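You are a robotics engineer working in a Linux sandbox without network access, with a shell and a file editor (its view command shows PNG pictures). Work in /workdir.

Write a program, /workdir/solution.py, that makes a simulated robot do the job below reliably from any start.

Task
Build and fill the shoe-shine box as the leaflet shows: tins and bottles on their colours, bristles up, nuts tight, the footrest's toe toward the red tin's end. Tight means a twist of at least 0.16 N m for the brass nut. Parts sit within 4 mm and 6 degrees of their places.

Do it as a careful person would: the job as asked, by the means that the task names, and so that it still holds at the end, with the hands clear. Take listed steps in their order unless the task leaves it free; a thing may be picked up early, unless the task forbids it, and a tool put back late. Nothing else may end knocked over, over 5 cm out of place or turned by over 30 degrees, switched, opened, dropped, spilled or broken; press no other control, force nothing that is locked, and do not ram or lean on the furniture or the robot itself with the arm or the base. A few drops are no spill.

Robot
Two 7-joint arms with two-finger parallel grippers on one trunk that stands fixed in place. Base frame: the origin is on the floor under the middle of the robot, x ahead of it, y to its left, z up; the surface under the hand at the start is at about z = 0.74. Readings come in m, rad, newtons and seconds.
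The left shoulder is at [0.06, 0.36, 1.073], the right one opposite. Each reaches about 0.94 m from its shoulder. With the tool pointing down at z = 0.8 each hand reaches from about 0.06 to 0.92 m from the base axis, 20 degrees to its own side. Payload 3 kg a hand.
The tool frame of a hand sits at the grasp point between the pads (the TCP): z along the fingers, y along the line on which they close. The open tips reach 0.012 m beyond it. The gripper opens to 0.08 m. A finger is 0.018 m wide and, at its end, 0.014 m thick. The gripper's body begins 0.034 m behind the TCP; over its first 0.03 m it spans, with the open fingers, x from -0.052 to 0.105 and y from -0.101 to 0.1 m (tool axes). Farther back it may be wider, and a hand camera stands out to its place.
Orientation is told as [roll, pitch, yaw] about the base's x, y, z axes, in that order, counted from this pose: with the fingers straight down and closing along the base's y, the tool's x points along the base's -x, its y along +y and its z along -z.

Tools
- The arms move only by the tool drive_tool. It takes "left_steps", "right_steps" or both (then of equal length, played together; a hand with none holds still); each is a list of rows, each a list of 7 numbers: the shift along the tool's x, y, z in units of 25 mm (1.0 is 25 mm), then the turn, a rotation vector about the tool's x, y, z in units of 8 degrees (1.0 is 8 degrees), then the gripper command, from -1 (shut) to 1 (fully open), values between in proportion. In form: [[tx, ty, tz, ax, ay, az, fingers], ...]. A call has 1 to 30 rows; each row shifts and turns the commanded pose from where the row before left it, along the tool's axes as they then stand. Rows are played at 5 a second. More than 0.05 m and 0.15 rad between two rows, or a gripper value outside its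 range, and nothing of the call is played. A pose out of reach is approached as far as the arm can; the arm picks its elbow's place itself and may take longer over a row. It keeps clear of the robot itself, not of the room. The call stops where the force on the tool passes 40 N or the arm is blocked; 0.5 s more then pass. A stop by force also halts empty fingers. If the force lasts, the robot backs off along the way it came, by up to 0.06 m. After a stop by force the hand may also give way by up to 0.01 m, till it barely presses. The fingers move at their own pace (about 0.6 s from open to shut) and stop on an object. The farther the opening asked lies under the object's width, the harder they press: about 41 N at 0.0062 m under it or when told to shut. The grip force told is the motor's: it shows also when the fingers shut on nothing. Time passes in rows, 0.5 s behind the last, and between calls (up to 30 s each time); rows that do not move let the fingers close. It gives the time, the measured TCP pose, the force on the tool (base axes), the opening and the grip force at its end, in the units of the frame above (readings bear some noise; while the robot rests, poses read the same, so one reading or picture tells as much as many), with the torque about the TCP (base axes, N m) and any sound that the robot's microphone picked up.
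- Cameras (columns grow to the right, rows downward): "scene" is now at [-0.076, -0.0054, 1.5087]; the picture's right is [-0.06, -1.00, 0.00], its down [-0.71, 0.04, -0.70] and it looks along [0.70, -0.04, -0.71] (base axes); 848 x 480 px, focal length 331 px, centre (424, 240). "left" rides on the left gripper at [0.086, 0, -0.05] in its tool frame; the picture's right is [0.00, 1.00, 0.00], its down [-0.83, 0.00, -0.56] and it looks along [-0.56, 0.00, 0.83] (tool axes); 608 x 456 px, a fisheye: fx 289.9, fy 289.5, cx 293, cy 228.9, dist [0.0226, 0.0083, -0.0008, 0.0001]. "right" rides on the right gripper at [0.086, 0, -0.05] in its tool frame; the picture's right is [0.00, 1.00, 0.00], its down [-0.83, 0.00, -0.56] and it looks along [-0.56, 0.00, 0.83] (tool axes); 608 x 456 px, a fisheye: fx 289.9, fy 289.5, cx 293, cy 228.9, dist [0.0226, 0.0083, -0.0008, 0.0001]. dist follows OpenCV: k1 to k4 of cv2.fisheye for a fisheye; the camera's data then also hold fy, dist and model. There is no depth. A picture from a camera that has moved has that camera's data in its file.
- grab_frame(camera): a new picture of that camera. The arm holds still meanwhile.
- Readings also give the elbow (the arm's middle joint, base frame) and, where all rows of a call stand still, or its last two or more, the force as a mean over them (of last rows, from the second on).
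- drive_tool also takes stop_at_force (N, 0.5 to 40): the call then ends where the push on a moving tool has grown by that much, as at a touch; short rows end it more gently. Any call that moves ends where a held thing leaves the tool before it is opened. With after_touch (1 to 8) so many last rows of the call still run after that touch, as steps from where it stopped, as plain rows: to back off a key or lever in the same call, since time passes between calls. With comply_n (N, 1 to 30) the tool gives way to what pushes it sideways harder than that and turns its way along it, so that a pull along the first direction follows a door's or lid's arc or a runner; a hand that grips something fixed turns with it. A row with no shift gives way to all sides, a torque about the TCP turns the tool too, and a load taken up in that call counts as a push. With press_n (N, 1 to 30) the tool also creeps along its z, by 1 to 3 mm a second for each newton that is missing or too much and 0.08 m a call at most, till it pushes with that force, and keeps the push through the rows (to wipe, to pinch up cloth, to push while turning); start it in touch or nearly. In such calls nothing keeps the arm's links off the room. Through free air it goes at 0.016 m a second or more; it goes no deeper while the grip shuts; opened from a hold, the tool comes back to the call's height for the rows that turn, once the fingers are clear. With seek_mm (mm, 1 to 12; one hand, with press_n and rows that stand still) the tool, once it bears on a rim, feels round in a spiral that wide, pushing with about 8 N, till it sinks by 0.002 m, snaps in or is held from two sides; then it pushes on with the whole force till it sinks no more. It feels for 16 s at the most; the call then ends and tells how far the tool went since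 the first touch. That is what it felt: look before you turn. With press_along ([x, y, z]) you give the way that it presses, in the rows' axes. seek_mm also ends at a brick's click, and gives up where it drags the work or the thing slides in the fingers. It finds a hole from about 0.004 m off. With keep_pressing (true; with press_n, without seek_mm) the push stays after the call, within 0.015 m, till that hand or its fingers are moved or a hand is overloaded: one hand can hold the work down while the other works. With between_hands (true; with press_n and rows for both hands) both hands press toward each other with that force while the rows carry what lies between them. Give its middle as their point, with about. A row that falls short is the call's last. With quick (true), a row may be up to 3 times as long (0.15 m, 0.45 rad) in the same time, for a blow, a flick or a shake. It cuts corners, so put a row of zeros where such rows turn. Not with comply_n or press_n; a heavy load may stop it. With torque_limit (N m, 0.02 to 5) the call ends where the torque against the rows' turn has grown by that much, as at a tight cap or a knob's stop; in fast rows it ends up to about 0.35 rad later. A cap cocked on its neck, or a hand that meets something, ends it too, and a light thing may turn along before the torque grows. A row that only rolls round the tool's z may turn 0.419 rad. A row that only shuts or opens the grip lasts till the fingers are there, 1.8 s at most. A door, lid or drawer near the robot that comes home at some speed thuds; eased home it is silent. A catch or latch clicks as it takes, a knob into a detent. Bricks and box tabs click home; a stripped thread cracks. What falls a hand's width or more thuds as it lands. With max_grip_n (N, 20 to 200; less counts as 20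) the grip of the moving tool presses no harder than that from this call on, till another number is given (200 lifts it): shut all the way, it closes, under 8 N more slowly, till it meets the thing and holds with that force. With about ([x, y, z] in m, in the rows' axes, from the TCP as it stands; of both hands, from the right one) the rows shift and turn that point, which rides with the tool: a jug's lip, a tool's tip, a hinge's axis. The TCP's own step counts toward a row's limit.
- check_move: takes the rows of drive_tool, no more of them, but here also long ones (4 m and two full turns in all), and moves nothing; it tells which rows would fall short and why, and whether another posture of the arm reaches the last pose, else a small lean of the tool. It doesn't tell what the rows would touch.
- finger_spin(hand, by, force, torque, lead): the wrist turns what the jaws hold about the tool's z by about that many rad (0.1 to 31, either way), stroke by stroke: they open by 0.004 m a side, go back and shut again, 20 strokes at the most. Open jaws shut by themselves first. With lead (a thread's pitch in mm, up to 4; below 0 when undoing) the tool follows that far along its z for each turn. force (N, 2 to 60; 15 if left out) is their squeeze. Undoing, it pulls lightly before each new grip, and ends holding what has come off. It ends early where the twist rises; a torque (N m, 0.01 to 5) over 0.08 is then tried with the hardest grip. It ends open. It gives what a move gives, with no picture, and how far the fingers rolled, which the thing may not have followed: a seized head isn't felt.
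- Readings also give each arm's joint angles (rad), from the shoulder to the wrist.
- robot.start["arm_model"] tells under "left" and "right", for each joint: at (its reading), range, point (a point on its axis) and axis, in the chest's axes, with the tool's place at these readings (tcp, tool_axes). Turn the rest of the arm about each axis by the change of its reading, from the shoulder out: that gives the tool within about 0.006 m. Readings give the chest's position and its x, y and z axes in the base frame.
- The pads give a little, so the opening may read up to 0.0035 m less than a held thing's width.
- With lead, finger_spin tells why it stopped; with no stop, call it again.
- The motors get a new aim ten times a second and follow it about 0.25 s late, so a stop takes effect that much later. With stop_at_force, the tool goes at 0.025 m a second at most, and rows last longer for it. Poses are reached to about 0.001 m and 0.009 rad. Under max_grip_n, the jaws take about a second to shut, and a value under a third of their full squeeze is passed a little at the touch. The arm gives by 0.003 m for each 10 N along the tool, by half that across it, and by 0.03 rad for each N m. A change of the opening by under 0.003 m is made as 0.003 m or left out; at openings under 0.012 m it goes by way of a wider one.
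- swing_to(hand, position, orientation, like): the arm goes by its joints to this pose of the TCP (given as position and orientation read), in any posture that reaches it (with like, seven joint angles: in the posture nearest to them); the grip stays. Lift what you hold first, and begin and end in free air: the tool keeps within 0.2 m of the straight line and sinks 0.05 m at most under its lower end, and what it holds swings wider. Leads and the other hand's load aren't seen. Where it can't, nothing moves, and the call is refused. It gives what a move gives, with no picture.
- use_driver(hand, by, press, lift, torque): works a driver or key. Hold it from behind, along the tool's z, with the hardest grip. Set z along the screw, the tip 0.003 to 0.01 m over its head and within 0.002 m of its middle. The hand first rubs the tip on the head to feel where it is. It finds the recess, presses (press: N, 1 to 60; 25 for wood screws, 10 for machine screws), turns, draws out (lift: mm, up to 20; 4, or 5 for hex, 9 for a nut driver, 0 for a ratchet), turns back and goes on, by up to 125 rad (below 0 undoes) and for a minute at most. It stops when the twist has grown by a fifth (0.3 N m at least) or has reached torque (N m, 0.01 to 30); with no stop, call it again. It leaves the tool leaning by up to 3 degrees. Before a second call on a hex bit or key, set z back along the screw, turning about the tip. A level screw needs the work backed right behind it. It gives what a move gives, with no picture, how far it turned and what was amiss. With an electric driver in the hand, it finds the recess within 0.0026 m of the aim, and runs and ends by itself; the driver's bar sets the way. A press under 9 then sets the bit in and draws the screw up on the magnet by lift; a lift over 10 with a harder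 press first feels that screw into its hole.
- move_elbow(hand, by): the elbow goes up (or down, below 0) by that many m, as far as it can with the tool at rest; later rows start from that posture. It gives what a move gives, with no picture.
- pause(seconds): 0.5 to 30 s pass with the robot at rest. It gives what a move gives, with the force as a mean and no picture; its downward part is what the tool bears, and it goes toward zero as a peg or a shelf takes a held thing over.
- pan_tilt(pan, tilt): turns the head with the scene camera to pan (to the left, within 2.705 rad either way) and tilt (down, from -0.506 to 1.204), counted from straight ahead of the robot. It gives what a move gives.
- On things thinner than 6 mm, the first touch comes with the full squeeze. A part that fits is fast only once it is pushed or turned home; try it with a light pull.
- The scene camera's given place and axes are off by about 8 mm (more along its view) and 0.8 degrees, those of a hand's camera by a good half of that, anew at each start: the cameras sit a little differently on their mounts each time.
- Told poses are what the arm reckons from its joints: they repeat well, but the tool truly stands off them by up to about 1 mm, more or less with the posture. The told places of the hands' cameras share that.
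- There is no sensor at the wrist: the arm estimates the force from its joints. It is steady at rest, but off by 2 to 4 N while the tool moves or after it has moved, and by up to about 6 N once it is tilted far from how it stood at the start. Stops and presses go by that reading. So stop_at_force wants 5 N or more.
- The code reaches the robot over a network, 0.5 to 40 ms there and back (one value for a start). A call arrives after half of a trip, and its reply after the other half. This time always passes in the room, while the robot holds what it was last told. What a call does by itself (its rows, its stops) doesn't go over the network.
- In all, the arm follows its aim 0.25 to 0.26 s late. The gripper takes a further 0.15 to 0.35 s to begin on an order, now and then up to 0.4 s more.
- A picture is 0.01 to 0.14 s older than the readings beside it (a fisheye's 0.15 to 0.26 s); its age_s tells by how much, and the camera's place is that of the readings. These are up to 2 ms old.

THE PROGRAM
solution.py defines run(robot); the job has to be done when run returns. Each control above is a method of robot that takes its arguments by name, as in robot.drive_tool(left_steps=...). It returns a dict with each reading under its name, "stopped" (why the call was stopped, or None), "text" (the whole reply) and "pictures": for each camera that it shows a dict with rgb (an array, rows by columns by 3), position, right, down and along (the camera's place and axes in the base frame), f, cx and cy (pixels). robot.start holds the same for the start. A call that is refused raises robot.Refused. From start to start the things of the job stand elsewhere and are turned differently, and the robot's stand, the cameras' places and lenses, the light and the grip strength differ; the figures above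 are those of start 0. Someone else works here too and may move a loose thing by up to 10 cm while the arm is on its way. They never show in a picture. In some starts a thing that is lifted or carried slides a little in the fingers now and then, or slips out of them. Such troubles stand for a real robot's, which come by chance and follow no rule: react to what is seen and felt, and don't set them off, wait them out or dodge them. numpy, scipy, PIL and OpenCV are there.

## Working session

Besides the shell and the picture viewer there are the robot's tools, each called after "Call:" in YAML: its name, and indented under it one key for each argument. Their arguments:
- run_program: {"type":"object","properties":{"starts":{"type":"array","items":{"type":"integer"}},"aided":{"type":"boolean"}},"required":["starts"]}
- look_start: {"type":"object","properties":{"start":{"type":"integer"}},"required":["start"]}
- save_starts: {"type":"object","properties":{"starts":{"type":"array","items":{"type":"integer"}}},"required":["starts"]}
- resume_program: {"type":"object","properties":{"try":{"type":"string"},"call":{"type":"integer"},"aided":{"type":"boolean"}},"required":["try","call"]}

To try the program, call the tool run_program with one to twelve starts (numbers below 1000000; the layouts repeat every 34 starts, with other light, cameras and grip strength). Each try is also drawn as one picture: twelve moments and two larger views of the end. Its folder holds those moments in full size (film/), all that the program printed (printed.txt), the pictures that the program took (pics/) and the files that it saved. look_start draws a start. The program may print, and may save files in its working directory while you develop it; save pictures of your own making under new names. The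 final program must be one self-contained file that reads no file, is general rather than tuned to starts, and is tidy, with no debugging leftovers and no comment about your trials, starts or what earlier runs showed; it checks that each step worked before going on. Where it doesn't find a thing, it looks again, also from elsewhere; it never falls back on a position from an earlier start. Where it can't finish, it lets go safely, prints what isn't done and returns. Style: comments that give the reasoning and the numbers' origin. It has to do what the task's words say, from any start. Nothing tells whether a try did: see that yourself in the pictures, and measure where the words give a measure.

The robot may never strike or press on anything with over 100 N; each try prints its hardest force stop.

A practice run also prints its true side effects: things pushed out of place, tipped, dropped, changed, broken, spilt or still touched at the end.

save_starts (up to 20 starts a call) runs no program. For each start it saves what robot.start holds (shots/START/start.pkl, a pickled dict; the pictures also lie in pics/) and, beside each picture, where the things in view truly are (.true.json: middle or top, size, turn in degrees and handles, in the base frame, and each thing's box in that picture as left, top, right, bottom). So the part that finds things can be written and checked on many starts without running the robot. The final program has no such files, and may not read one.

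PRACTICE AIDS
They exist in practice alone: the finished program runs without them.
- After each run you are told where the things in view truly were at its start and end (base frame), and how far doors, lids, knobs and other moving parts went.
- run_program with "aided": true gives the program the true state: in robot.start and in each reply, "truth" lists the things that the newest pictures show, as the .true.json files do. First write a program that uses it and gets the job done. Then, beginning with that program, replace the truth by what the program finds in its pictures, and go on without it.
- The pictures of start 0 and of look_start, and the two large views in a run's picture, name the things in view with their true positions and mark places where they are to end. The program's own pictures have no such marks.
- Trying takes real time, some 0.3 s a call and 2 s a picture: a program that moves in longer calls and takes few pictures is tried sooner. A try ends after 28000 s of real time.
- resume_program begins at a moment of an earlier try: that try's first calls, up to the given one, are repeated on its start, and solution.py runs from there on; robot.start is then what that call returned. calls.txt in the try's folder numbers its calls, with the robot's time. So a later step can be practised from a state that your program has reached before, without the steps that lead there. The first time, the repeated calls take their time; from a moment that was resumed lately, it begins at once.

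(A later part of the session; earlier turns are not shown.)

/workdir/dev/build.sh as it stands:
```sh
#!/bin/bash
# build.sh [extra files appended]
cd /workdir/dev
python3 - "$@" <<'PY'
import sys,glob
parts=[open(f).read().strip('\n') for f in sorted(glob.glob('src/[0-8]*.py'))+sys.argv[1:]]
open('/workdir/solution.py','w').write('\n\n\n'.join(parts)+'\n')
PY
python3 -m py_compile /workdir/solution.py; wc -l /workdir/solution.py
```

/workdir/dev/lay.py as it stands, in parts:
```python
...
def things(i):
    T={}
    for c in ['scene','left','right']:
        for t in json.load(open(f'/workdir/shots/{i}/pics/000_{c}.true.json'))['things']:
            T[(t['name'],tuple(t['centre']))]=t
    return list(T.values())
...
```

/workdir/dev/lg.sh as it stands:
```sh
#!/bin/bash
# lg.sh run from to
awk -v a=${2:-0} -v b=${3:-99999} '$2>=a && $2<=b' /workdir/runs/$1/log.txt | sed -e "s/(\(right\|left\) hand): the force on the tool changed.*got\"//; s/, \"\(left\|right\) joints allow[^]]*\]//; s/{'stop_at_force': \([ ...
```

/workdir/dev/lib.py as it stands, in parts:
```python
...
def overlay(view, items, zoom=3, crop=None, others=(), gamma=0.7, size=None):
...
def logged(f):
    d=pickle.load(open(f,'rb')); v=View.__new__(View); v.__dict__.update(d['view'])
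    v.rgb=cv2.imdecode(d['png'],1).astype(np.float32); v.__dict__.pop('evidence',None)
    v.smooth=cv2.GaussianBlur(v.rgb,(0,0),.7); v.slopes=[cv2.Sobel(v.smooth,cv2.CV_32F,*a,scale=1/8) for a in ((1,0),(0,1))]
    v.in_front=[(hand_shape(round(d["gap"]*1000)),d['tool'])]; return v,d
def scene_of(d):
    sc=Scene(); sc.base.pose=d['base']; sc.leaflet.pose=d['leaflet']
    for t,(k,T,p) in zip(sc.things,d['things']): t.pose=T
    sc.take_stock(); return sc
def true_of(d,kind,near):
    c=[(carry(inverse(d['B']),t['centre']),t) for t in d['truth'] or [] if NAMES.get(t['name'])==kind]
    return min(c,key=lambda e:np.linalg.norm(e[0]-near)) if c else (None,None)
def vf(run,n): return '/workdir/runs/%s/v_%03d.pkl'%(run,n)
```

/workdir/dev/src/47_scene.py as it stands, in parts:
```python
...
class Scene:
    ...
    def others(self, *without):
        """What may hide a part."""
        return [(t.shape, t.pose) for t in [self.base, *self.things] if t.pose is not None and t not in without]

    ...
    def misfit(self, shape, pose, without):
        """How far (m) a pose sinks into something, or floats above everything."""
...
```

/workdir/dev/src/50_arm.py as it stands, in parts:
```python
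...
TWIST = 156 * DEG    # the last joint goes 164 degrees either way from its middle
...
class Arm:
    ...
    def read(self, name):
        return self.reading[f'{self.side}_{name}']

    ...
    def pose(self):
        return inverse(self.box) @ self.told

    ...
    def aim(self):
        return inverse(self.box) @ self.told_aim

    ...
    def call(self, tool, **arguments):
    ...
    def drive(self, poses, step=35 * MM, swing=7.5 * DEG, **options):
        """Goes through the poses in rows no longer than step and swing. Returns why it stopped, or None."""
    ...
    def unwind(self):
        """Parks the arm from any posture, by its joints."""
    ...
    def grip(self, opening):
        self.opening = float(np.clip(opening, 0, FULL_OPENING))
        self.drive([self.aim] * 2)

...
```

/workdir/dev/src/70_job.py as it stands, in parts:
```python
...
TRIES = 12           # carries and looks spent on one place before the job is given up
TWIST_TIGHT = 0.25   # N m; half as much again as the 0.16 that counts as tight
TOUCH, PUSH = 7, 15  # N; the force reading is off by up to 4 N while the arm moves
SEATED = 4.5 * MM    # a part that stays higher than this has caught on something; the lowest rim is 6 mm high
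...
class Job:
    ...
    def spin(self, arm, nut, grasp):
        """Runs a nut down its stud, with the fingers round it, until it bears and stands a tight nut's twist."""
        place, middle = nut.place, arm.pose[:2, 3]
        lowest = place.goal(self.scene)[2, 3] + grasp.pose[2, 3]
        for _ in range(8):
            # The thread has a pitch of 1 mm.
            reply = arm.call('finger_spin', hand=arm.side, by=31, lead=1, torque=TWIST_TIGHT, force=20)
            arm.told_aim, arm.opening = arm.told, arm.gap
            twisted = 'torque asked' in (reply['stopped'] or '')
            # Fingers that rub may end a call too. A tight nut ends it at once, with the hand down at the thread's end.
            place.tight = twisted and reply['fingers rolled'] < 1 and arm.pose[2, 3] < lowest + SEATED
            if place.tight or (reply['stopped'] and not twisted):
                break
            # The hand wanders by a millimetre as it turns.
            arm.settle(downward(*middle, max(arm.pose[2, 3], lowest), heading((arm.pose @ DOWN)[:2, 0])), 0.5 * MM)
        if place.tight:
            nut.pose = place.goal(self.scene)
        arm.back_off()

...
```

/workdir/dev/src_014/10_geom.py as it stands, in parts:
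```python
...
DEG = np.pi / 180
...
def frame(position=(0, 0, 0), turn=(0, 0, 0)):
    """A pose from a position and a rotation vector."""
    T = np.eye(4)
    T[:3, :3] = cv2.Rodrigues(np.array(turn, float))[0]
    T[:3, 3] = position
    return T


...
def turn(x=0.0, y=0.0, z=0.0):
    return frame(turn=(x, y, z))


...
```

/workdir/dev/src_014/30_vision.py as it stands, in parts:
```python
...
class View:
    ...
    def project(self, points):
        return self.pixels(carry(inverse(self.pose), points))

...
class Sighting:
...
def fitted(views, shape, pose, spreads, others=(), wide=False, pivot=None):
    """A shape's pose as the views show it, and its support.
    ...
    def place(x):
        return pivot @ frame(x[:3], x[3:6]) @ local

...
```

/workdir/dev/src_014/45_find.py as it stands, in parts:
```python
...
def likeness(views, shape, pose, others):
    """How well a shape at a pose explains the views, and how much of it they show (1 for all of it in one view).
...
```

```bash
cd /workdir/dev; cat > x5.py <<'E'
np.set_printoptions(suppress=True,precision=3,linewidth=200)
def run(robot):
    a=Arm(robot,'right'); a.opening=a.gap
    def tq():
        a.call('pause',seconds=.6); return a.read('torque')[2]
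    out=[tq()]
    for d in [1.5]*4+[6]*4+[-1.5]*4+[-6]*4:
        a.drive([a.aim@turn(z=d*DEG)]); out.append(tq())
    print('open',out)
    a.grip(0); tq(); print('grip',a.read('grasp_force'),a.gap)
    a.drive([a.aim]*5,max_grip_n=200); print('grip200',a.read('grasp_force'),a.gap)
    a.grip(.04); a.grip(0); tq(); print('grip200',a.read('grasp_force'),a.gap); a.grip(.04)
E
./build.sh x5.py
```

```text
2098 /workdir/solution.py
```

Call:
resume_program:
  try: "014_start49"
  call: 489

```text
start 49: the program ran to its end; ended at 1088 s after 40 calls; force stops 0; side effects: none; picture: runs/017_start49/film.png
truly, at the start (base frame, m): side board middle [0.64, 0.16, 0.773], turned -90.0 degrees; end board middle [0.76, 0.115, 0.821], turned -90.0 degrees; side board middle [0.69, 0.16, 0.773], turned -90.0 degrees; end board middle [0.845, 0.215, 0.821], turned -90.0 degrees; pale divider middle [0.59, 0.16, 0.768], turned -90.0 degrees; small black polish tin middle [0.578, -0.349, 0.763], turned 104.0 degrees; small brown polish tin middle [0.665, -0.443, 0.763], turned -90.0 degrees; small red polish tin middle [0.665, -0.531, 0.763], turned -90.0 degrees; white lotion bottle middle [0.874, -0.365, 0.791], turned -85.0 degrees; blue lotion bottle middle [0.824, -0.395, 0.791], turned -33.0 degrees; round dauber middle [0.882, -0.473, 0.781], turned 73.0 degrees; buffing brush middle [0.845, -0.548, 0.768], turned 72.0 degrees; bridge board middle [0.595, -0.14, 0.769], turned -90.0 degrees; cast footrest middle [0.755, -0.481, 0.778], turned -90.0 degrees; brass nut middle [0.605, -0.434, 0.76], turned -145.0 degrees; brass nut middle [0.607, -0.578, 0.76], turned -66.0 degrees
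truly, at the end (base frame, m): side board middle [0.831, -0.14, 0.788], turned -90.0 degrees; end board middle [0.755, -0.268, 0.836], turned 180.0 degrees; side board middle [0.679, -0.139, 0.788], turned -90.0 degrees; end board middle [0.755, -0.011, 0.836], turned 0.0 degrees; pale divider middle [0.756, -0.141, 0.783], turned -90.0 degrees; small black polish tin middle [0.719, -0.066, 0.778], turned 125.0 degrees; small brown polish tin middle [0.718, -0.139, 0.778], turned -56.0 degrees; small red polish tin middle [0.719, -0.212, 0.778], turned -47.0 degrees; white lotion bottle middle [0.796, -0.052, 0.806], turned -41.0 degrees; blue lotion bottle middle [0.797, -0.097, 0.806], turned -42.0 degrees; round dauber middle [0.796, -0.14, 0.796], turned 50.0 degrees; buffing brush middle [0.792, -0.205, 0.783], turned -90.0 degrees; bridge board middle [0.756, -0.139, 0.884], turned -90.0 degrees; cast footrest middle [0.755, -0.481, 0.778], turned -90.0 degrees; brass nut middle [0.605, -0.434, 0.76], turned -145.0 degrees; brass nut middle [0.755, -0.268, 0.899], turned -42.0 degrees
open [0.3, 0.3, 0.27, 0.27, 0.25, 0.27, 0.17, 0.14, 0.19, 0.17, 0.21, 0.22, 0.21, 0.19, 0.23, 0.22, 0.25]
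grip 22.8 0.0256
grip200 23.0 0.0256
grip200 22.9 0.0256
```

```bash
cd /workdir/dev; python3 - <<'E'
p='src/70_job.py'; s=open(p).read()
a=s.index("        for _ in range(8):\n            # The thread has"); b=s.index("            if place.tight or (reply")
s=s[:a]+'''        twists = 0
        for torque in TWISTS:
            # The thread has a pitch of 1 mm.
            reply = arm.call('finger_spin', hand=arm.side, by=31, lead=1, torque=torque, force=20)
            arm.told_aim, arm.opening = arm.told, arm.gap
            twisted = 'torque asked' in (reply['stopped'] or '')
            twists = twists + 1 if twisted else 0
            # Fingers that rub may end a call too. A tight nut ends the next one at once, or, if weak fingers
            # slide round it, every one. Either way the hand has to be down at the thread's end.
            place.tight = twisted and (reply['fingers rolled'] < 1 or twists > 2) and arm.pose[2, 3] < lowest + SEATED
'''+s[b:]
s=s.replace('''TWIST_TIGHT = 0.25   # N m; half as much again as the 0.16 that counts as tight
''','''TWISTS = [0.25] * 6 + [0.2] * 3   # N m, call by call: well over the 0.16 that counts as tight, at last a little less for a weak grip
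''')
open(p,'w').write(s)
E
./build.sh x3.py
```

```text
2191 /workdir/solution.py
```

Call:
run_program:
  starts: [95,44,36,54,41,64,62,50]
  aided: true

```text
start 95: the program ran to its end; ended at 639 s after 267 calls; force stops 0; side effects: none; picture: runs/018_start95/film.png
truly, at the start (base frame, m): side board middle [0.64, 0.21, 0.773], turned -90.0 degrees; end board middle [0.76, 0.165, 0.821], turned -90.0 degrees; side board middle [0.69, 0.21, 0.773], turned -90.0 degrees; end board middle [0.845, 0.265, 0.821], turned -90.0 degrees; pale divider middle [0.59, 0.21, 0.768], turned -90.0 degrees; small black polish tin middle [0.542, -0.345, 0.76], turned -87.0 degrees; small brown polish tin middle [0.665, -0.393, 0.763], turned -90.0 degrees; small red polish tin middle [0.674, -0.514, 0.763], turned -127.0 degrees; white lotion bottle middle [0.938, -0.362, 0.754], turned -91.0 degrees; blue lotion bottle middle [0.827, -0.391, 0.791], turned 144.0 degrees; round dauber middle [0.559, -0.447, 0.781], turned -8.0 degrees; buffing brush middle [0.84, -0.465, 0.768], turned -90.0 degrees; bridge board middle [0.595, -0.09, 0.769], turned -90.0 degrees; cast footrest middle [0.755, -0.431, 0.778], turned -90.0 degrees; brass nut middle [0.613, -0.331, 0.76], turned -64.0 degrees; brass nut middle [0.8, -0.311, 0.76], turned -165.0 degrees
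truly, at the end (base frame, m): side board middle [0.64, 0.21, 0.773], turned -90.0 degrees; end board middle [0.76, 0.165, 0.821], turned -90.0 degrees; side board middle [0.69, 0.21, 0.773], turned -90.0 degrees; end board middle [0.845, 0.265, 0.821], turned -90.0 degrees; pale divider middle [0.59, 0.21, 0.768], turned -90.0 degrees; small black polish tin middle [0.542, -0.345, 0.76], turned -87.0 degrees; small brown polish tin middle [0.665, -0.393, 0.763], turned -90.0 degrees; small red polish tin middle [0.72, -0.488, 0.763], turned 176.0 degrees; white lotion bottle middle [0.938, -0.362, 0.754], turned -91.0 degrees; blue lotion bottle middle [0.827, -0.391, 0.791], turned 144.0 degrees; round dauber middle [0.559, -0.447, 0.781], turned -8.0 degrees; buffing brush middle [0.84, -0.465, 0.768], turned -90.0 degrees; bridge board middle [0.595, -0.09, 0.769], turned -90.0 degrees; cast footrest middle [0.755, -0.431, 0.778], turned -90.0 degrees; brass nut middle [0.613, -0.331, 0.76], turned -64.0 degrees; brass nut middle [0.8, -0.311, 0.76], turned -165.0 degrees
Trying again: the right arm was stopped: stopped in row 9 (right hand): the held thing left the tool; the commanded pose is now the measured one.
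Not done: red tin, brown tin, black tin, brush, dauber, blue bottle, white bottle, divider, side board, side board, end board, end board, bridge, nut, nut, footrest.

start 44: the program ran to its end; ended at 1902 s after 680 calls; force stops 0; side effects: none; picture: runs/018_start44/film.png
truly, at the start (base frame, m): side board middle [0.64, 0.21, 0.773], turned -90.0 degrees; end board middle [0.76, 0.165, 0.821], turned -90.0 degrees; side board middle [0.69, 0.21, 0.773], turned -90.0 degrees; end board middle [0.845, 0.265, 0.821], turned -90.0 degrees; pale divider middle [0.59, 0.21, 0.768], turned -90.0 degrees; small black polish tin middle [0.832, -0.297, 0.763], turned -129.0 degrees; small brown polish tin middle [0.588, -0.368, 0.763], turned 4.0 degrees; small red polish tin middle [0.677, -0.408, 0.763], turned 77.0 degrees; white lotion bottle middle [0.937, -0.517, 0.754], turned -90.0 degrees; blue lotion bottle middle [0.656, -0.516, 0.791], turned -43.0 degrees; round dauber middle [0.886, -0.457, 0.781], turned -77.0 degrees; buffing brush middle [0.84, -0.465, 0.768], turned -90.0 degrees; bridge board middle [0.595, -0.09, 0.769], turned -90.0 degrees; cast footrest middle [0.755, -0.431, 0.778], turned -90.0 degrees; brass nut middle [0.717, -0.312, 0.76], turned -94.0 degrees; brass nut middle [0.59, -0.49, 0.763], turned -90.0 degrees
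truly, at the end (base frame, m): side board middle [0.83, -0.09, 0.788], turned -90.0 degrees; end board middle [0.755, -0.217, 0.836], turned 0.0 degrees; side board middle [0.678, -0.09, 0.788], turned -90.0 degrees; end board middle [0.755, 0.039, 0.836], turned 0.0 degrees; pale divider middle [0.755, -0.089, 0.783], turned -90.0 degrees; small black polish tin middle [0.718, -0.016, 0.778], turned -102.0 degrees; small brown polish tin middle [0.718, -0.088, 0.778], turned 19.0 degrees; small red polish tin middle [0.718, -0.162, 0.778], turned 75.0 degrees; white lotion bottle middle [0.796, -0.001, 0.806], turned 43.0 degrees; blue lotion bottle middle [0.796, -0.047, 0.806], turned -55.0 degrees; round dauber middle [0.796, -0.09, 0.796], turned 3.0 degrees; buffing brush middle [0.791, -0.155, 0.783], turned 90.0 degrees; bridge board middle [0.755, -0.089, 0.884], turned -90.0 degrees; cast footrest middle [0.755, -0.09, 0.902], turned -90.0 degrees; brass nut middle [0.755, 0.039, 0.899], turned 174.0 degrees; brass nut middle [0.755, -0.217, 0.899], turned -150.0 degrees
The box is built and filled.

start 36: the program ran to its end; ended at 1578 s after 681 calls; force stops 1, the hardest at 40 N; side effects: none; picture: runs/018_start36/film.png
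truly, at the start (base frame, m): side board middle [0.64, 0.31, 0.773], turned -90.0 degrees; end board middle [0.76, 0.265, 0.821], turned -90.0 degrees; side board middle [0.69, 0.31, 0.773], turned -90.0 degrees; end board middle [0.845, 0.365, 0.821], turned -90.0 degrees; pale divider middle [0.59, 0.31, 0.768], turned -90.0 degrees; small black polish tin middle [0.623, -0.184, 0.763], turned -19.0 degrees; small brown polish tin middle [0.665, -0.293, 0.763], turned -90.0 degrees; small red polish tin middle [0.698, -0.211, 0.763], turned -179.0 degrees; white lotion bottle middle [0.886, -0.179, 0.791], turned 39.0 degrees; blue lotion bottle middle [0.84, -0.255, 0.791], turned -90.0 degrees; round dauber middle [0.553, -0.477, 0.75], turned 179.0 degrees; buffing brush middle [0.835, -0.41, 0.768], turned 79.0 degrees; bridge board middle [0.595, 0.01, 0.769], turned -90.0 degrees; cast footrest middle [0.755, -0.331, 0.778], turned -90.0 degrees; brass nut middle [0.824, -0.321, 0.76], turned -92.0 degrees; brass nut middle [0.606, -0.42, 0.76], turned -83.0 degrees
truly, at the end (base frame, m): side board middle [0.828, 0.007, 0.788], turned -90.0 degrees; end board middle [0.753, -0.12, 0.836], turned -180.0 degrees; side board middle [0.676, 0.006, 0.788], turned -90.0 degrees; end board middle [0.752, 0.135, 0.836], turned 0.0 degrees; pale divider middle [0.753, 0.007, 0.783], turned -90.0 degrees; small black polish tin middle [0.717, 0.08, 0.778], turned -18.0 degrees; small brown polish tin middle [0.716, 0.008, 0.778], turned -57.0 degrees; small red polish tin middle [0.717, -0.064, 0.778], turned 157.0 degrees; white lotion bottle middle [0.793, 0.096, 0.806], turned 64.0 degrees; blue lotion bottle middle [0.793, 0.049, 0.806], turned -134.0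 degrees; round dauber middle [0.794, 0.006, 0.796], turned -80.0 degrees; buffing brush middle [0.788, -0.059, 0.783], turned 90.0 degrees; bridge board middle [0.752, 0.007, 0.884], turned -89.0 degrees; cast footrest middle [0.752, 0.005, 0.902], turned -89.0 degrees; brass nut middle [0.752, 0.134, 0.899], turned 25.0 degrees; brass nut middle [0.753, -0.12, 0.899], turned -70.0 degrees
The box is built and filled.

start 54: the program ran to its end; ended at 2394 s after 904 calls; force stops 0; side effects: none; picture: runs/018_start54/film.png
truly, at the start (base frame, m): side board middle [0.64, 0.31, 0.773], turned -90.0 degrees; end board middle [0.76, 0.265, 0.821], turned -90.0 degrees; side board middle [0.69, 0.31, 0.773], turned -90.0 degrees; end board middle [0.845, 0.365, 0.821], turned -90.0 degrees; pale divider middle [0.59, 0.31, 0.768], turned -90.0 degrees; small black polish tin middle [0.578, -0.183, 0.763], turned -20.0 degrees; small brown polish tin middle [0.686, -0.281, 0.763], turned 99.0 degrees; small red polish tin middle [0.665, -0.381, 0.763], turned -90.0 degrees; white lotion bottle middle [0.806, -0.166, 0.791], turned -152.0 degrees; blue lotion bottle middle [0.84, -0.255, 0.791], turned -90.0 degrees; round dauber middle [0.939, -0.348, 0.75], turned 94.0 degrees; buffing brush middle [0.832, -0.393, 0.768], turned 53.0 degrees; bridge board middle [0.595, 0.01, 0.769], turned -90.0 degrees; cast footrest middle [0.755, -0.331, 0.778], turned -90.0 degrees; brass nut middle [0.611, -0.273, 0.76], turned -169.0 degrees; brass nut middle [0.588, -0.352, 0.76], turned -148.0 degrees
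truly, at the end (base frame, m): side board middle [0.831, 0.01, 0.788], turned -90.0 degrees; end board middle [0.754, -0.116, 0.836], turned 179.0 degrees; side board middle [0.678, 0.01, 0.788], turned -90.0 degrees; end board middle [0.755, 0.139, 0.836], turned -1.0 degrees; pale divider middle [0.754, 0.011, 0.783], turned -90.0 degrees; small black polish tin middle [0.719, 0.084, 0.778], turned 10.0 degrees; small brown polish tin middle [0.718, 0.012, 0.778], turned 148.0 degrees; small red polish tin middle [0.718, -0.061, 0.778], turned -60.0 degrees; white lotion bottle middle [0.797, 0.099, 0.806], turned -175.0 degrees; blue lotion bottle middle [0.797, 0.054, 0.806], turned -119.0 degrees; round dauber middle [0.795, 0.01, 0.796], turned 124.0 degrees; buffing brush middle [0.792, -0.055, 0.783], turned 90.0 degrees; bridge board middle [0.754, 0.011, 0.884], turned -90.0 degrees; cast footrest middle [0.754, 0.009, 0.902], turned -90.0 degrees; brass nut middle [0.754, -0.116, 0.899], turned -120.0 degrees; brass nut middle [0.755, 0.139, 0.899], turned -123.0 degrees
The box is built and filled.

start 41: the program ran to its end; ended at 2400 s after 873 calls; force stops 0; side effects: none; picture: runs/018_start41/film.png
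truly, at the start (base frame, m): side board middle [0.54, 0.21, 0.773], turned -90.0 degrees; end board middle [0.66, 0.165, 0.821], turned -90.0 degrees; side board middle [0.59, 0.21, 0.773], turned -90.0 degrees; end board middle [0.745, 0.265, 0.821], turned -90.0 degrees; pale divider middle [0.49, 0.21, 0.768], turned -90.0 degrees; small black polish tin middle [0.565, -0.305, 0.763], turned -90.0 degrees; small brown polish tin middle [0.565, -0.393, 0.763], turned -90.0 degrees; small red polish tin middle [0.565, -0.481, 0.763], turned -90.0 degrees; white lotion bottle middle [0.638, -0.292, 0.791], turned -138.0 degrees; blue lotion bottle middle [0.732, -0.314, 0.791], turned -4.0 degrees; round dauber middle [0.851, -0.421, 0.75], turned 89.0 degrees; buffing brush middle [0.717, -0.479, 0.768], turned -67.0 degrees; bridge board middle [0.495, -0.09, 0.769], turned -90.0 degrees; cast footrest middle [0.62, -0.401, 0.769], turned -94.0 degrees; brass nut middle [0.51, -0.406, 0.76], turned 92.0 degrees; brass nut middle [0.486, -0.51, 0.76], turned 127.0 degrees
truly, at the end (base frame, m): side board middle [0.729, -0.09, 0.788], turned -91.0 degrees; end board middle [0.651, -0.216, 0.836], turned 179.0 degrees; side board middle [0.578, -0.087, 0.788], turned -91.0 degrees; end board middle [0.655, 0.04, 0.836], turned 0.0 degrees; pale divider middle [0.654, -0.088, 0.783], turned -91.0 degrees; small black polish tin middle [0.618, -0.015, 0.778], turned -143.0 degrees; small brown polish tin middle [0.617, -0.087, 0.778], turned -27.0 degrees; small red polish tin middle [0.616, -0.16, 0.778], turned -40.0 degrees; white lotion bottle middle [0.697, -0.001, 0.806], turned -114.0 degrees; blue lotion bottle middle [0.695, -0.046, 0.806], turned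 15.0 degrees; round dauber middle [0.694, -0.089, 0.796], turned -155.0 degrees; buffing brush middle [0.69, -0.156, 0.783], turned -91.0 degrees; bridge board middle [0.653, -0.089, 0.884], turned -91.0 degrees; cast footrest middle [0.62, -0.401, 0.769], turned -94.0 degrees; brass nut middle [0.503, -0.389, 0.765], turned 21.0 degrees; brass nut middle [0.651, -0.216, 0.899], turned 76.0 degrees
Trying again: the right arm was stopped: stopped in row 5 (right hand): the held thing left the tool; the commanded pose is now the measured one.
cut short

start 64: the program ran to its end; ended at 2140 s after 954 calls; force stops 0; side effects: none; picture: runs/018_start64/film.png
truly, at the start (base frame, m): side board middle [0.54, 0.26, 0.773], turned -90.0 degrees; end board middle [0.66, 0.215, 0.821], turned -90.0 degrees; side board middle [0.59, 0.26, 0.773], turned -90.0 degrees; end board middle [0.745, 0.315, 0.821], turned -90.0 degrees; pale divider middle [0.49, 0.26, 0.768], turned -90.0 degrees; small black polish tin middle [0.51, -0.232, 0.763], turned -57.0 degrees; small brown polish tin middle [0.565, -0.343, 0.763], turned -90.0 degrees; small red polish tin middle [0.565, -0.431, 0.763], turned -90.0 degrees; white lotion bottle middle [0.632, -0.53, 0.754], turned 180.0 degrees; blue lotion bottle middle [0.746, -0.352, 0.791], turned 6.0 degrees; round dauber middle [0.847, -0.267, 0.75], turned 118.0 degrees; buffing brush middle [0.739, -0.456, 0.768], turned 142.0 degrees; bridge board middle [0.495, -0.04, 0.769], turned -90.0 degrees; cast footrest middle [0.655, -0.381, 0.778], turned -90.0 degrees; brass nut middle [0.5, -0.349, 0.76], turned 156.0 degrees; brass nut middle [0.499, -0.302, 0.76], turned 107.0 degrees
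truly, at the end (base frame, m): side board middle [0.718, -0.023, 0.788], turned -92.0 degrees; end board middle [0.637, -0.147, 0.836], turned -2.0 degrees; side board middle [0.567, -0.017, 0.788], turned -92.0 degrees; end board middle [0.646, 0.108, 0.836], turned -2.0 degrees; pale divider middle [0.642, -0.019, 0.783], turned -92.0 degrees; small black polish tin middle [0.609, 0.053, 0.778], turned -39.0 degrees; small brown polish tin middle [0.605, -0.018, 0.778], turned 3.0 degrees; small red polish tin middle [0.604, -0.091, 0.778], turned -55.0 degrees; white lotion bottle middle [0.686, 0.067, 0.806], turned 75.0 degrees; blue lotion bottle middle [0.803, 0.057, 0.756], turned -179.0 degrees; round dauber middle [0.683, -0.038, 0.796], turned -132.0 degrees; buffing brush middle [0.677, -0.088, 0.783], turned -92.0 degrees; bridge board middle [0.642, -0.02, 0.884], turned -92.0 degrees; cast footrest middle [0.642, -0.022, 0.902], turned -92.0 degrees; brass nut middle [0.646, 0.108, 0.899], turned 145.0 degrees; brass nut middle [0.637, -0.147, 0.899], turned 159.0 degrees
Trying again: the brown tin does not go down.
Trying again: the right arm was stopped: stopped in row 12 (right hand): the held thing left the tool; the commanded pose is now the measured one.
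The box is built and filled.

start 62: the program ran to its end; ended at 1412 s after 585 calls; force stops 1, the hardest at 40 N; side effects: none; picture: runs/018_start62/film.png
truly, at the start (base frame, m): side board middle [0.64, 0.21, 0.773], turned -90.0 degrees; end board middle [0.76, 0.165, 0.821], turned -90.0 degrees; side board middle [0.69, 0.21, 0.773], turned -90.0 degrees; end board middle [0.845, 0.265, 0.821], turned -90.0 degrees; pale divider middle [0.59, 0.21, 0.768], turned -90.0 degrees; small black polish tin middle [0.541, -0.426, 0.76], turned 174.0 degrees; small brown polish tin middle [0.665, -0.393, 0.763], turned -90.0 degrees; small red polish tin middle [0.663, -0.515, 0.763], turned 86.0 degrees; white lotion bottle middle [0.885, -0.483, 0.791], turned -120.0 degrees; blue lotion bottle middle [0.821, -0.391, 0.791], turned 179.0 degrees; round dauber middle [0.768, -0.309, 0.781], turned 8.0 degrees; buffing brush middle [0.84, -0.465, 0.768], turned -90.0 degrees; bridge board middle [0.595, -0.09, 0.769], turned -90.0 degrees; cast footrest middle [0.755, -0.431, 0.778], turned -90.0 degrees; brass nut middle [0.586, -0.364, 0.76], turned 1.0 degrees; brass nut middle [0.703, -0.322, 0.76], turned 122.0 degrees
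truly, at the end (base frame, m): side board middle [0.827, -0.092, 0.788], turned -89.0 degrees; end board middle [0.753, -0.22, 0.836], turned 1.0 degrees; side board middle [0.675, -0.091, 0.788], turned -89.0 degrees; end board middle [0.751, 0.036, 0.836], turned 0.0 degrees; pale divider middle [0.752, -0.092, 0.783], turned -89.0 degrees; small black polish tin middle [0.714, -0.017, 0.778], turned -116.0 degrees; small brown polish tin middle [0.716, -0.091, 0.778], turned -69.0 degrees; small red polish tin middle [0.715, -0.165, 0.778], turned 126.0 degrees; white lotion bottle middle [0.791, -0.002, 0.806], turned -50.0 degrees; blue lotion bottle middle [0.791, -0.05, 0.806], turned 155.0 degrees; round dauber middle [0.793, -0.092, 0.796], turned -8.0 degrees; buffing brush middle [0.789, -0.157, 0.783], turned -89.0 degrees; bridge board middle [0.752, -0.091, 0.884], turned -89.0 degrees; cast footrest middle [0.752, -0.093, 0.902], turned -89.0 degrees; brass nut middle [0.751, 0.036, 0.899], turned 42.0 degrees; brass nut middle [0.753, -0.22, 0.899], turned 56.0 degrees
Trying again: the fingers shut to 0.0 mm on the black tin.
The box is built and filled.

start 50: the program ran to its end; ended at 1609 s after 668 calls; force stops 0; side effects: none; picture: runs/018_start50/film.png
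truly, at the start (base frame, m): side board middle [0.54, 0.16, 0.773], turned -90.0 degrees; end board middle [0.66, 0.115, 0.821], turned -90.0 degrees; side board middle [0.59, 0.16, 0.773], turned -90.0 degrees; end board middle [0.745, 0.215, 0.821], turned -90.0 degrees; pale divider middle [0.49, 0.16, 0.768], turned -90.0 degrees; small black polish tin middle [0.468, -0.339, 0.763], turned -164.0 degrees; small brown polish tin middle [0.571, -0.396, 0.763], turned -47.0 degrees; small red polish tin middle [0.565, -0.531, 0.763], turned -90.0 degrees; white lotion bottle middle [0.827, -0.307, 0.774], turned 64.0 degrees; blue lotion bottle middle [0.72, -0.429, 0.791], turned -8.0 degrees; round dauber middle [0.465, -0.508, 0.781], turned -171.0 degrees; buffing brush middle [0.74, -0.515, 0.768], turned -90.0 degrees; bridge board middle [0.495, -0.14, 0.769], turned -90.0 degrees; cast footrest middle [0.651, -0.559, 0.767], turned 84.0 degrees; brass nut middle [0.509, -0.465, 0.76], turned -66.0 degrees; brass nut middle [0.513, -0.556, 0.76], turned -179.0 degrees
truly, at the end (base frame, m): side board middle [0.73, -0.141, 0.788], turned -89.0 degrees; end board middle [0.654, -0.269, 0.836], turned -179.0 degrees; side board middle [0.577, -0.142, 0.788], turned -89.0 degrees; end board middle [0.653, -0.014, 0.836], turned 1.0 degrees; pale divider middle [0.654, -0.141, 0.783], turned -89.0 degrees; small black polish tin middle [0.616, -0.069, 0.778], turned -87.0 degrees; small brown polish tin middle [0.616, -0.141, 0.778], turned -28.0 degrees; small red polish tin middle [0.618, -0.215, 0.778], turned -36.0 degrees; white lotion bottle middle [0.693, -0.054, 0.806], turned -35.0 degrees; blue lotion bottle middle [0.694, -0.098, 0.806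], turned 28.0 degrees; round dauber middle [0.695, -0.142, 0.796], turned -94.0 degrees; buffing brush middle [0.692, -0.208, 0.783], turned -89.0 degrees; bridge board middle [0.653, -0.142, 0.884], turned -90.0 degrees; cast footrest middle [0.653, -0.143, 0.902], turned -91.0 degrees; brass nut middle [0.653, -0.014, 0.899], turned -6.0 degrees; brass nut middle [0.654, -0.269, 0.899], turned 177.0 degrees
The box is built and filled.
```

```bash
cd /workdir/dev; W=220 ./lg.sh 018_start95 60 330 | grep -v " base " | cut -c1-220 | head -70
```

```text
 35 60.0 look 10 right gap 80.0 q7 -14 model -12 bend 70 q56 [-0. 70.] miss 1.1 0.2
 38 63.7 look 11 right gap 80.0 q7 -14 model -12 bend 62 q56 [5. 62.] miss 0.6 0.2
 41 67.7 look 12 right gap 80.0 q7 0 model 1 bend 60 q56 [3. 60.] miss 0.8 0.2
 41 67.7 found black tin [-214.1 -254.9 -14. ] t0.0 y-0.0 0.54 err[-1.1 0.1 2.8] T25 Y-87.0
 41 67.7 found brown tin [-91.3 -302.9 -14. ] t0.1 y-0.1 0.62 err[-1.2 0.1 -0.2] T0 Y-90.0
 41 67.7 found red tin [-82.2 -423.7 -14. ] t0.1 y0.0 0.63 err[-1.2 0.3 -0.2] T0 Y-127.0
 41 67.7 found white bottle [140.1 -272. -10.9] t90.4 y89.7 0.78 err[-4.5 -0.3 0.9] T90 Y-91.0
 41 67.7 found blue bottle [70.4 -300.7 -14. ] t0.2 y-0.5 0.71 err[-1.7 0.2 -0.6] T0 Y144.0
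 41 67.7 found dauber [-197.3 -356.7 -14. ] t0.0 y0.3 0.59 err[-1.3 0.3 -0.8] T0 Y-8.0
 41 67.7 found brush [84.3 -375.3 -14. ] t0.1 y90.6 0.58 err[-0.7 -0.3 0.2] T0 Y-90.0
 41 67.7 found nut [-143.5 -240.7 -14. ] t0.0 y0.0 0.73 err[-1.5 0.3 0. ] T0 Y-64.0
 41 67.7 found nut [43.2 -221.2 -13.8] t0.0 y-0.1 0.62 err[-1.8 -0.2 0.2] T0 Y-165.0
 41 67.7 found footrest [-1.2 -339.8 -0.4] t0.2 y-90.1 0.84 err[-1.2 -0.5 -1.7] T0 Y-90.0
 41 67.7 search took 133 leaflet [182.6 6.7 -21.4] t0.1 y3.6
 41 67.7 carry red tin right c0.7 g[0. 0. 21.] l-0 place
 44 102.6 look 13 right gap 61.9 q7 -40 model -39 bend 38 q56 [2. 38.] miss 0.8 0.3
 44 102.6 refit red tin 0.49 d[-0.5 0. 0. ] a0.0 err[-1.8 0.3 -0.2] T0 Y-127.0
 44 102.6 refit brown tin 0.74 d[-0.4 0.4 0. ] a0.1 err[-1.6 0.6 -0.2] T0 Y-90.0
 44 102.6 refit footrest 0.70 d[0.6 0.3 0.7] a0.4 err[-0.6 -0.2 -1. ] T0 Y-90.0
 48 110.1 set_down right [-37. -73. 0.] t0.0 y75.0 P:red tin
 49 112.3 * drive_tool {} {'stopped': 'stopped in row 9 (right hand): the held thing left the tool'} [-1.8, 1.4, -0.6] 0.0405
 49 112.3 TROUBLE set_down the right arm was stopped: stopped in row 9 (right hand): the held thing left the tool
 50 113.8 TROUBLE carry the right arm was stopped: stopped in row 9 (right hand): the held thing left the tool
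 50 113.8 recover
 54 118.7 hunt red tin 0.2700
 54 118.7 review [-68.4 -309. 0. ] 0.1450 0.2700
 57 123.0 look 14 right gap 80.0 q7 -50 model -52 bend 64 q56 [-14. 67.] miss 0.7 0.3
 60 128.4 look 15 right gap 80.0 q7 -131 model -136 bend 68 q56 [-30. 89.] miss 0.6 0.1
 64 137.5 look 16 right gap 80.0 q7 39 model 38 bend 29 q56 [-12. 30.] miss 0.7 0.4
 64 137.5 refit brown tin 0.77 d[0.5 -0.7 0. ] a0.1 err[-1.1 -0.1 -0.2] T0 Y-90.0
 64 137.5 refit blue bottle 0.79 d[0.3 0. 0. ] a0.0 err[-1.3 0.2 -0.6] T0 Y144.0
 64 137.5 refit dauber 0.69 d[0.1 -0. 0. ] a0.0 err[-1.2 0.3 -0.8] T0 Y-8.0
 64 137.5 refit nut 0.65 d[0.3 -0.1 0. ] a0.0 err[-1.2 0.1 0. ] T0 Y-64.0
 64 137.5 refit nut 0.69 d[0.5 0.1 -0.2] a0.0 err[-1.3 -0.1 0. ] T0 Y-165.0
 64 137.5 refit footrest 0.80 d[-0.2 -0.6 -0.5] a0.7 err[-0.9 -0.8 -1.6] T0 Y-90.0
 64 137.5 found red tin - 
 64 137.5 search took 2 leaflet [182.6 6.7 -21.4] t0.1 y3.6
 64 137.5 review [-130. -240. -14.] 0.1450 0.2700
 67 146.8 look 17 right gap 80.0 q7 -42 model -45 bend 60 q56 [-14. 63.] miss 0.6 0.1
 70 152.2 look 18 right gap 80.0 q7 -122 model -129 bend 69 q56 [-28. 84.] miss 0.7 0.1
 74 161.3 look 19 right gap 80.0 q7 53 model 48 bend 26 q56 [-19. 28.] miss 1.3 0.3
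 74 161.3 refit black tin 0.46 d[-2.8 -0.2 0.1] a0.1 err[-3.9 -0.1 2.8] T25 Y-87.0
 74 161.3 refit brown tin 0.77 d[0.6 0.2 -0. ] a0.0 err[-0.5 0.1 -0.2] T0 Y-90.0
 74 161.3 refit dauber 0.70 d[0.4 -0.1 -0. ] a0.1 err[-0.8 0.2 -0.8] T0 Y-8.0
 74 161.3 refit nut 0.87 d[0.4 0.2 0. ] a0.0 err[-0.8 0.3 0. ] T0 Y-64.0
 74 161.3 refit footrest 0.72 d[0.1 0.3 0.4] a0.1 err[-0.8 -0.6 -1.2] T0 Y-90.0
 74 161.3 found black tin [-209.6 -255.1 -15.3] t25.2 y-106.7 0.59 err[-1.2 -0.4 0.4] T25 Y-87.0
 74 161.3 found red tin - 
 74 161.3 search took 4 leaflet [182.6 6.7 -21.4] t0.1 y3.6
 74 161.3 review [-130. -480. -14.] 0.1450 0.2700
 77 171.8 look 20 right gap 80.0 q7 -41 model -41 bend 66 q56 [-8. 68.] miss 0.8 0.2
 80 177.1 look 21 right gap 80.0 q7 -140 model -143 bend 77 q56 [-4. 77.] miss 1.3 0.1
 84 185.4 look 22 right gap 80.0 q7 34 model 36 bend 55 q56 [-19. 66.] miss 1.1 0.4
 84 185.4 refit dauber 0.66 d[-0.9 0.3 0. ] a0.1 err[-1.7 0.5 -0.8] T0 Y-8.0
 84 185.4 refit footrest 0.85 d[-0.8 0.9 0.2] a0.3 err[-1.6 0.3 -1.1] T0 Y-90.0
 84 185.4 found red tin - 
 84 185.4 search took 1 leaflet [182.6 6.7 -21.4] t0.1 y3.6
 84 185.4 review [130. -240. -14.] 0.1450 0.2700
 88 196.4 look 23 right gap 80.0 q7 -103 model -110 bend 49 q56 [-23. 52.] miss 1.1 0.1
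 91 203.2 look 24 right gap 80.0 q7 37 model 41 bend 47 q56 [-1. 48.] miss 0.8 0.3
 94 209.2 look 25 right gap 80.0 q7 -80 model -86 bend 40 q56 [13. 49.] miss 0.6 0.1
 94 209.2 refit white bottle 0.73 d[1.9 -0.6 -0.8] a0.4 err[-2.6 -0.8 0.1] T90 Y-91.0
 94 209.2 refit blue bottle 0.83 d[0.4 -0.6 0.1] a0.2 err[-0.9 -0.4 -0.6] T0 Y144.0
 94 209.2 refit brush 0.68 d[0.1 -0.4 0. ] a0.9 err[-0.6 -0.7 0.3] T0 Y-90.0
 94 209.2 refit nut 0.83 d[0.4 -0.4 -0. ] a0.0 err[-0.9 -0.5 0. ] T0 Y-165.0
 94 209.2 refit footrest 0.74 d[0.9 -1.2 -0.1] a0.2 err[-0.7 -1. -1.2] T0 Y-90.0
 94 209.2 found red tin - 
 94 209.2 search took 1 leaflet [182.6 6.7 -21.4] t0.1 y3.6
 94 209.2 review [130. -480. -14.] 0.1450 0.2700
 97 217.6 look 26 right gap 80.0 q7 -124 model -131 bend 50 q56 [-20. 52.] miss 0.6 0.2
```

```bash
cd /workdir/dev; for r in 95 44 36 54 41 64 62 50; do echo == $r; W=200 ./lg.sh 018_start$r | grep "TROUBLE\|END\|NOTRAVEL\|unwind\|heard\|passed its limit" | cut -c1-230| head -12; echo "elbow: $(grep -c ' elbow' ../runs/018_start$r/log.txt) reach: $(grep -c 'out of reach' ../runs/018_start$r/log.txt) review: $(grep -c ' review' ../runs/018_start$r/log.txt) sideNone: $(grep -c 'side .*s -$' ../runs/018_start$r/log.txt)"; done
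```

```text
== 95
 49 112.3 TROUBLE set_down the right arm was stopped: stopped in row 9 (right hand): the held thing left the tool
 50 113.8 TROUBLE carry the right arm was stopped: stopped in row 9 (right hand): the held thing left the tool
 267 638.8 END [('red tin', 15.0)] ['red tin', 'brown tin', 'black tin', 'brush', 'dauber', 'blue bottle', 'white bottle', 'divider', 'side board', 'side board', 'end board', 'end board', 'bridge', 'n
elbow: 4 reach: 0 review: 22 sideNone: 0
== 44
 680 1901.6 END [('red tin', 2), ('white bottle', 5), ('nut', 2)] []
elbow: 2 reach: 0 review: 4 sideNone: 0
== 36
 279 542.1 * drive_tool {} {'stopped': 'stopped in row 1 (right hand): the force on the tool passed its limit at 40 N (the readings are from after the stop)', 'stops so far': '1, the hardest at 40 N'}
 681 1577.7 END [('brush', 2), ('dauber', 3), ('nut', 2)] []
elbow: 0 reach: 0 review: 3 sideNone: 0
== 54
 904 2394.2 END [('dauber', 5), ('nut', 6), ('nut', 2)] []
elbow: 2 reach: 1 review: 3 sideNone: 0
== 41
 491 926.0 TROUBLE set_down the right arm was stopped: stopped in row 5 (right hand): the held thing left the tool
 492 927.5 TROUBLE carry the right arm was stopped: stopped in row 5 (right hand): the held thing left the tool
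 873 2400.3 END [('dauber', 4), ('nut', 10)] ['nut', 'nut', 'footrest']
elbow: 1 reach: 0 review: 4 sideNone: 0
== 64
 154 325.9 TROUBLE set_down the brown tin does not go down
 239 442.9 TROUBLE set_down the brown tin does not go down
 239 442.9 TROUBLE carry the brown tin does not go down
 594 1174.9 TROUBLE set_down the white bottle does not go down
 599 1188.4 * drive_tool {} {'stopped': 'stopped in row 12 (right hand): the held thing left the tool', 'heard': 'thud'} [2.1, 1.5, -1.5] 0.0
 599 1188.4 TROUBLE set_down the right arm was stopped: stopped in row 12 (right hand): the held thing left the tool
 599 1188.4 TROUBLE carry the right arm was stopped: stopped in row 12 (right hand): the held thing left the tool
 954 2139.8 END [('brown tin', 4), ('dauber', 5), ('white bottle', 5)] []
elbow: 3 reach: 0 review: 7 sideNone: 0
== 62
 102 209.4 * drive_tool {} {'stopped': 'stopped in row 2 (right hand): the force on the tool passed its limit at 40 N (the readings are from after the stop)', 'stops so far': '1, the hardest at 40 N'}
 102 209.4 TROUBLE carry the fingers shut to 0.0 mm on the black tin
 585 1411.8 END [('black tin', 3)] []
elbow: 1 reach: 0 review: 2 sideNone: 0
== 50
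 269 542.0 NOTRAVEL left [41.8 91.6 87.7] t135.1 y75.7 [-142.6 -190.3 36.2] t138.1 y0.1 [51. 69. 20. 57. -74. 54. -79.]
 269 542.0 unwind
 668 1608.7 END [('white bottle', 4), ('footrest', 2)] []
elbow: 1 reach: 12 review: 4 sideNone: 0
```

```bash
cd /workdir/dev; export OMP_NUM_THREADS=1 OPENBLAS_NUM_THREADS=1; cat > t34.py <<'E'
from lib import *
run='018_start95'; vs=[logged(vf(run,n)) for n in (14,15,16)]
d=vs[0][1]; sc=scene_of(d); views=[v for v,d in vs]
t=sc.things[2]; c,tr=true_of(vs[2][1],'red tin',np.zeros(3)); print(c,tr)
for lean in (0,180):
    P=frame(c)@turn(x=lean*DEG)@frame(-t.shape.centre); P,s=fitted(views,t.shape,P,(3,3,1,.3,.3,1),sc.others(t)); print(lean,likeness(views,t.shape,P,sc.others(t)),sc.misfit(t.shape,P,t))
ims=[overlay(v,[(t.shape,P)],others=sc.others(t),size=(400,330),crop=(*(v.project(c)-70),*(v.project(c)+70))) for v in views]
cv2.imwrite('/workdir/pics/a.png',np.hstack(ims)[...,::-1])
E
python3 t34.py
```

```text
[-0.035 -0.398 -0.003] {'name': 'small red polish tin', 'centre': [0.72, -0.488, 0.763], 'size': [0.052, 0.052, 0.022], 'yaw': 176.0, 'tilt': 180, 'foot_top_z': [0.752, 0.774]}
0 (np.float64(0.01024609163936722), np.float64(2.2607026143790847)) 0.0013430522452163186
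180 (np.float64(0.539125301028567), np.float64(2.2792506185931423)) 0.0009560118092000903
```

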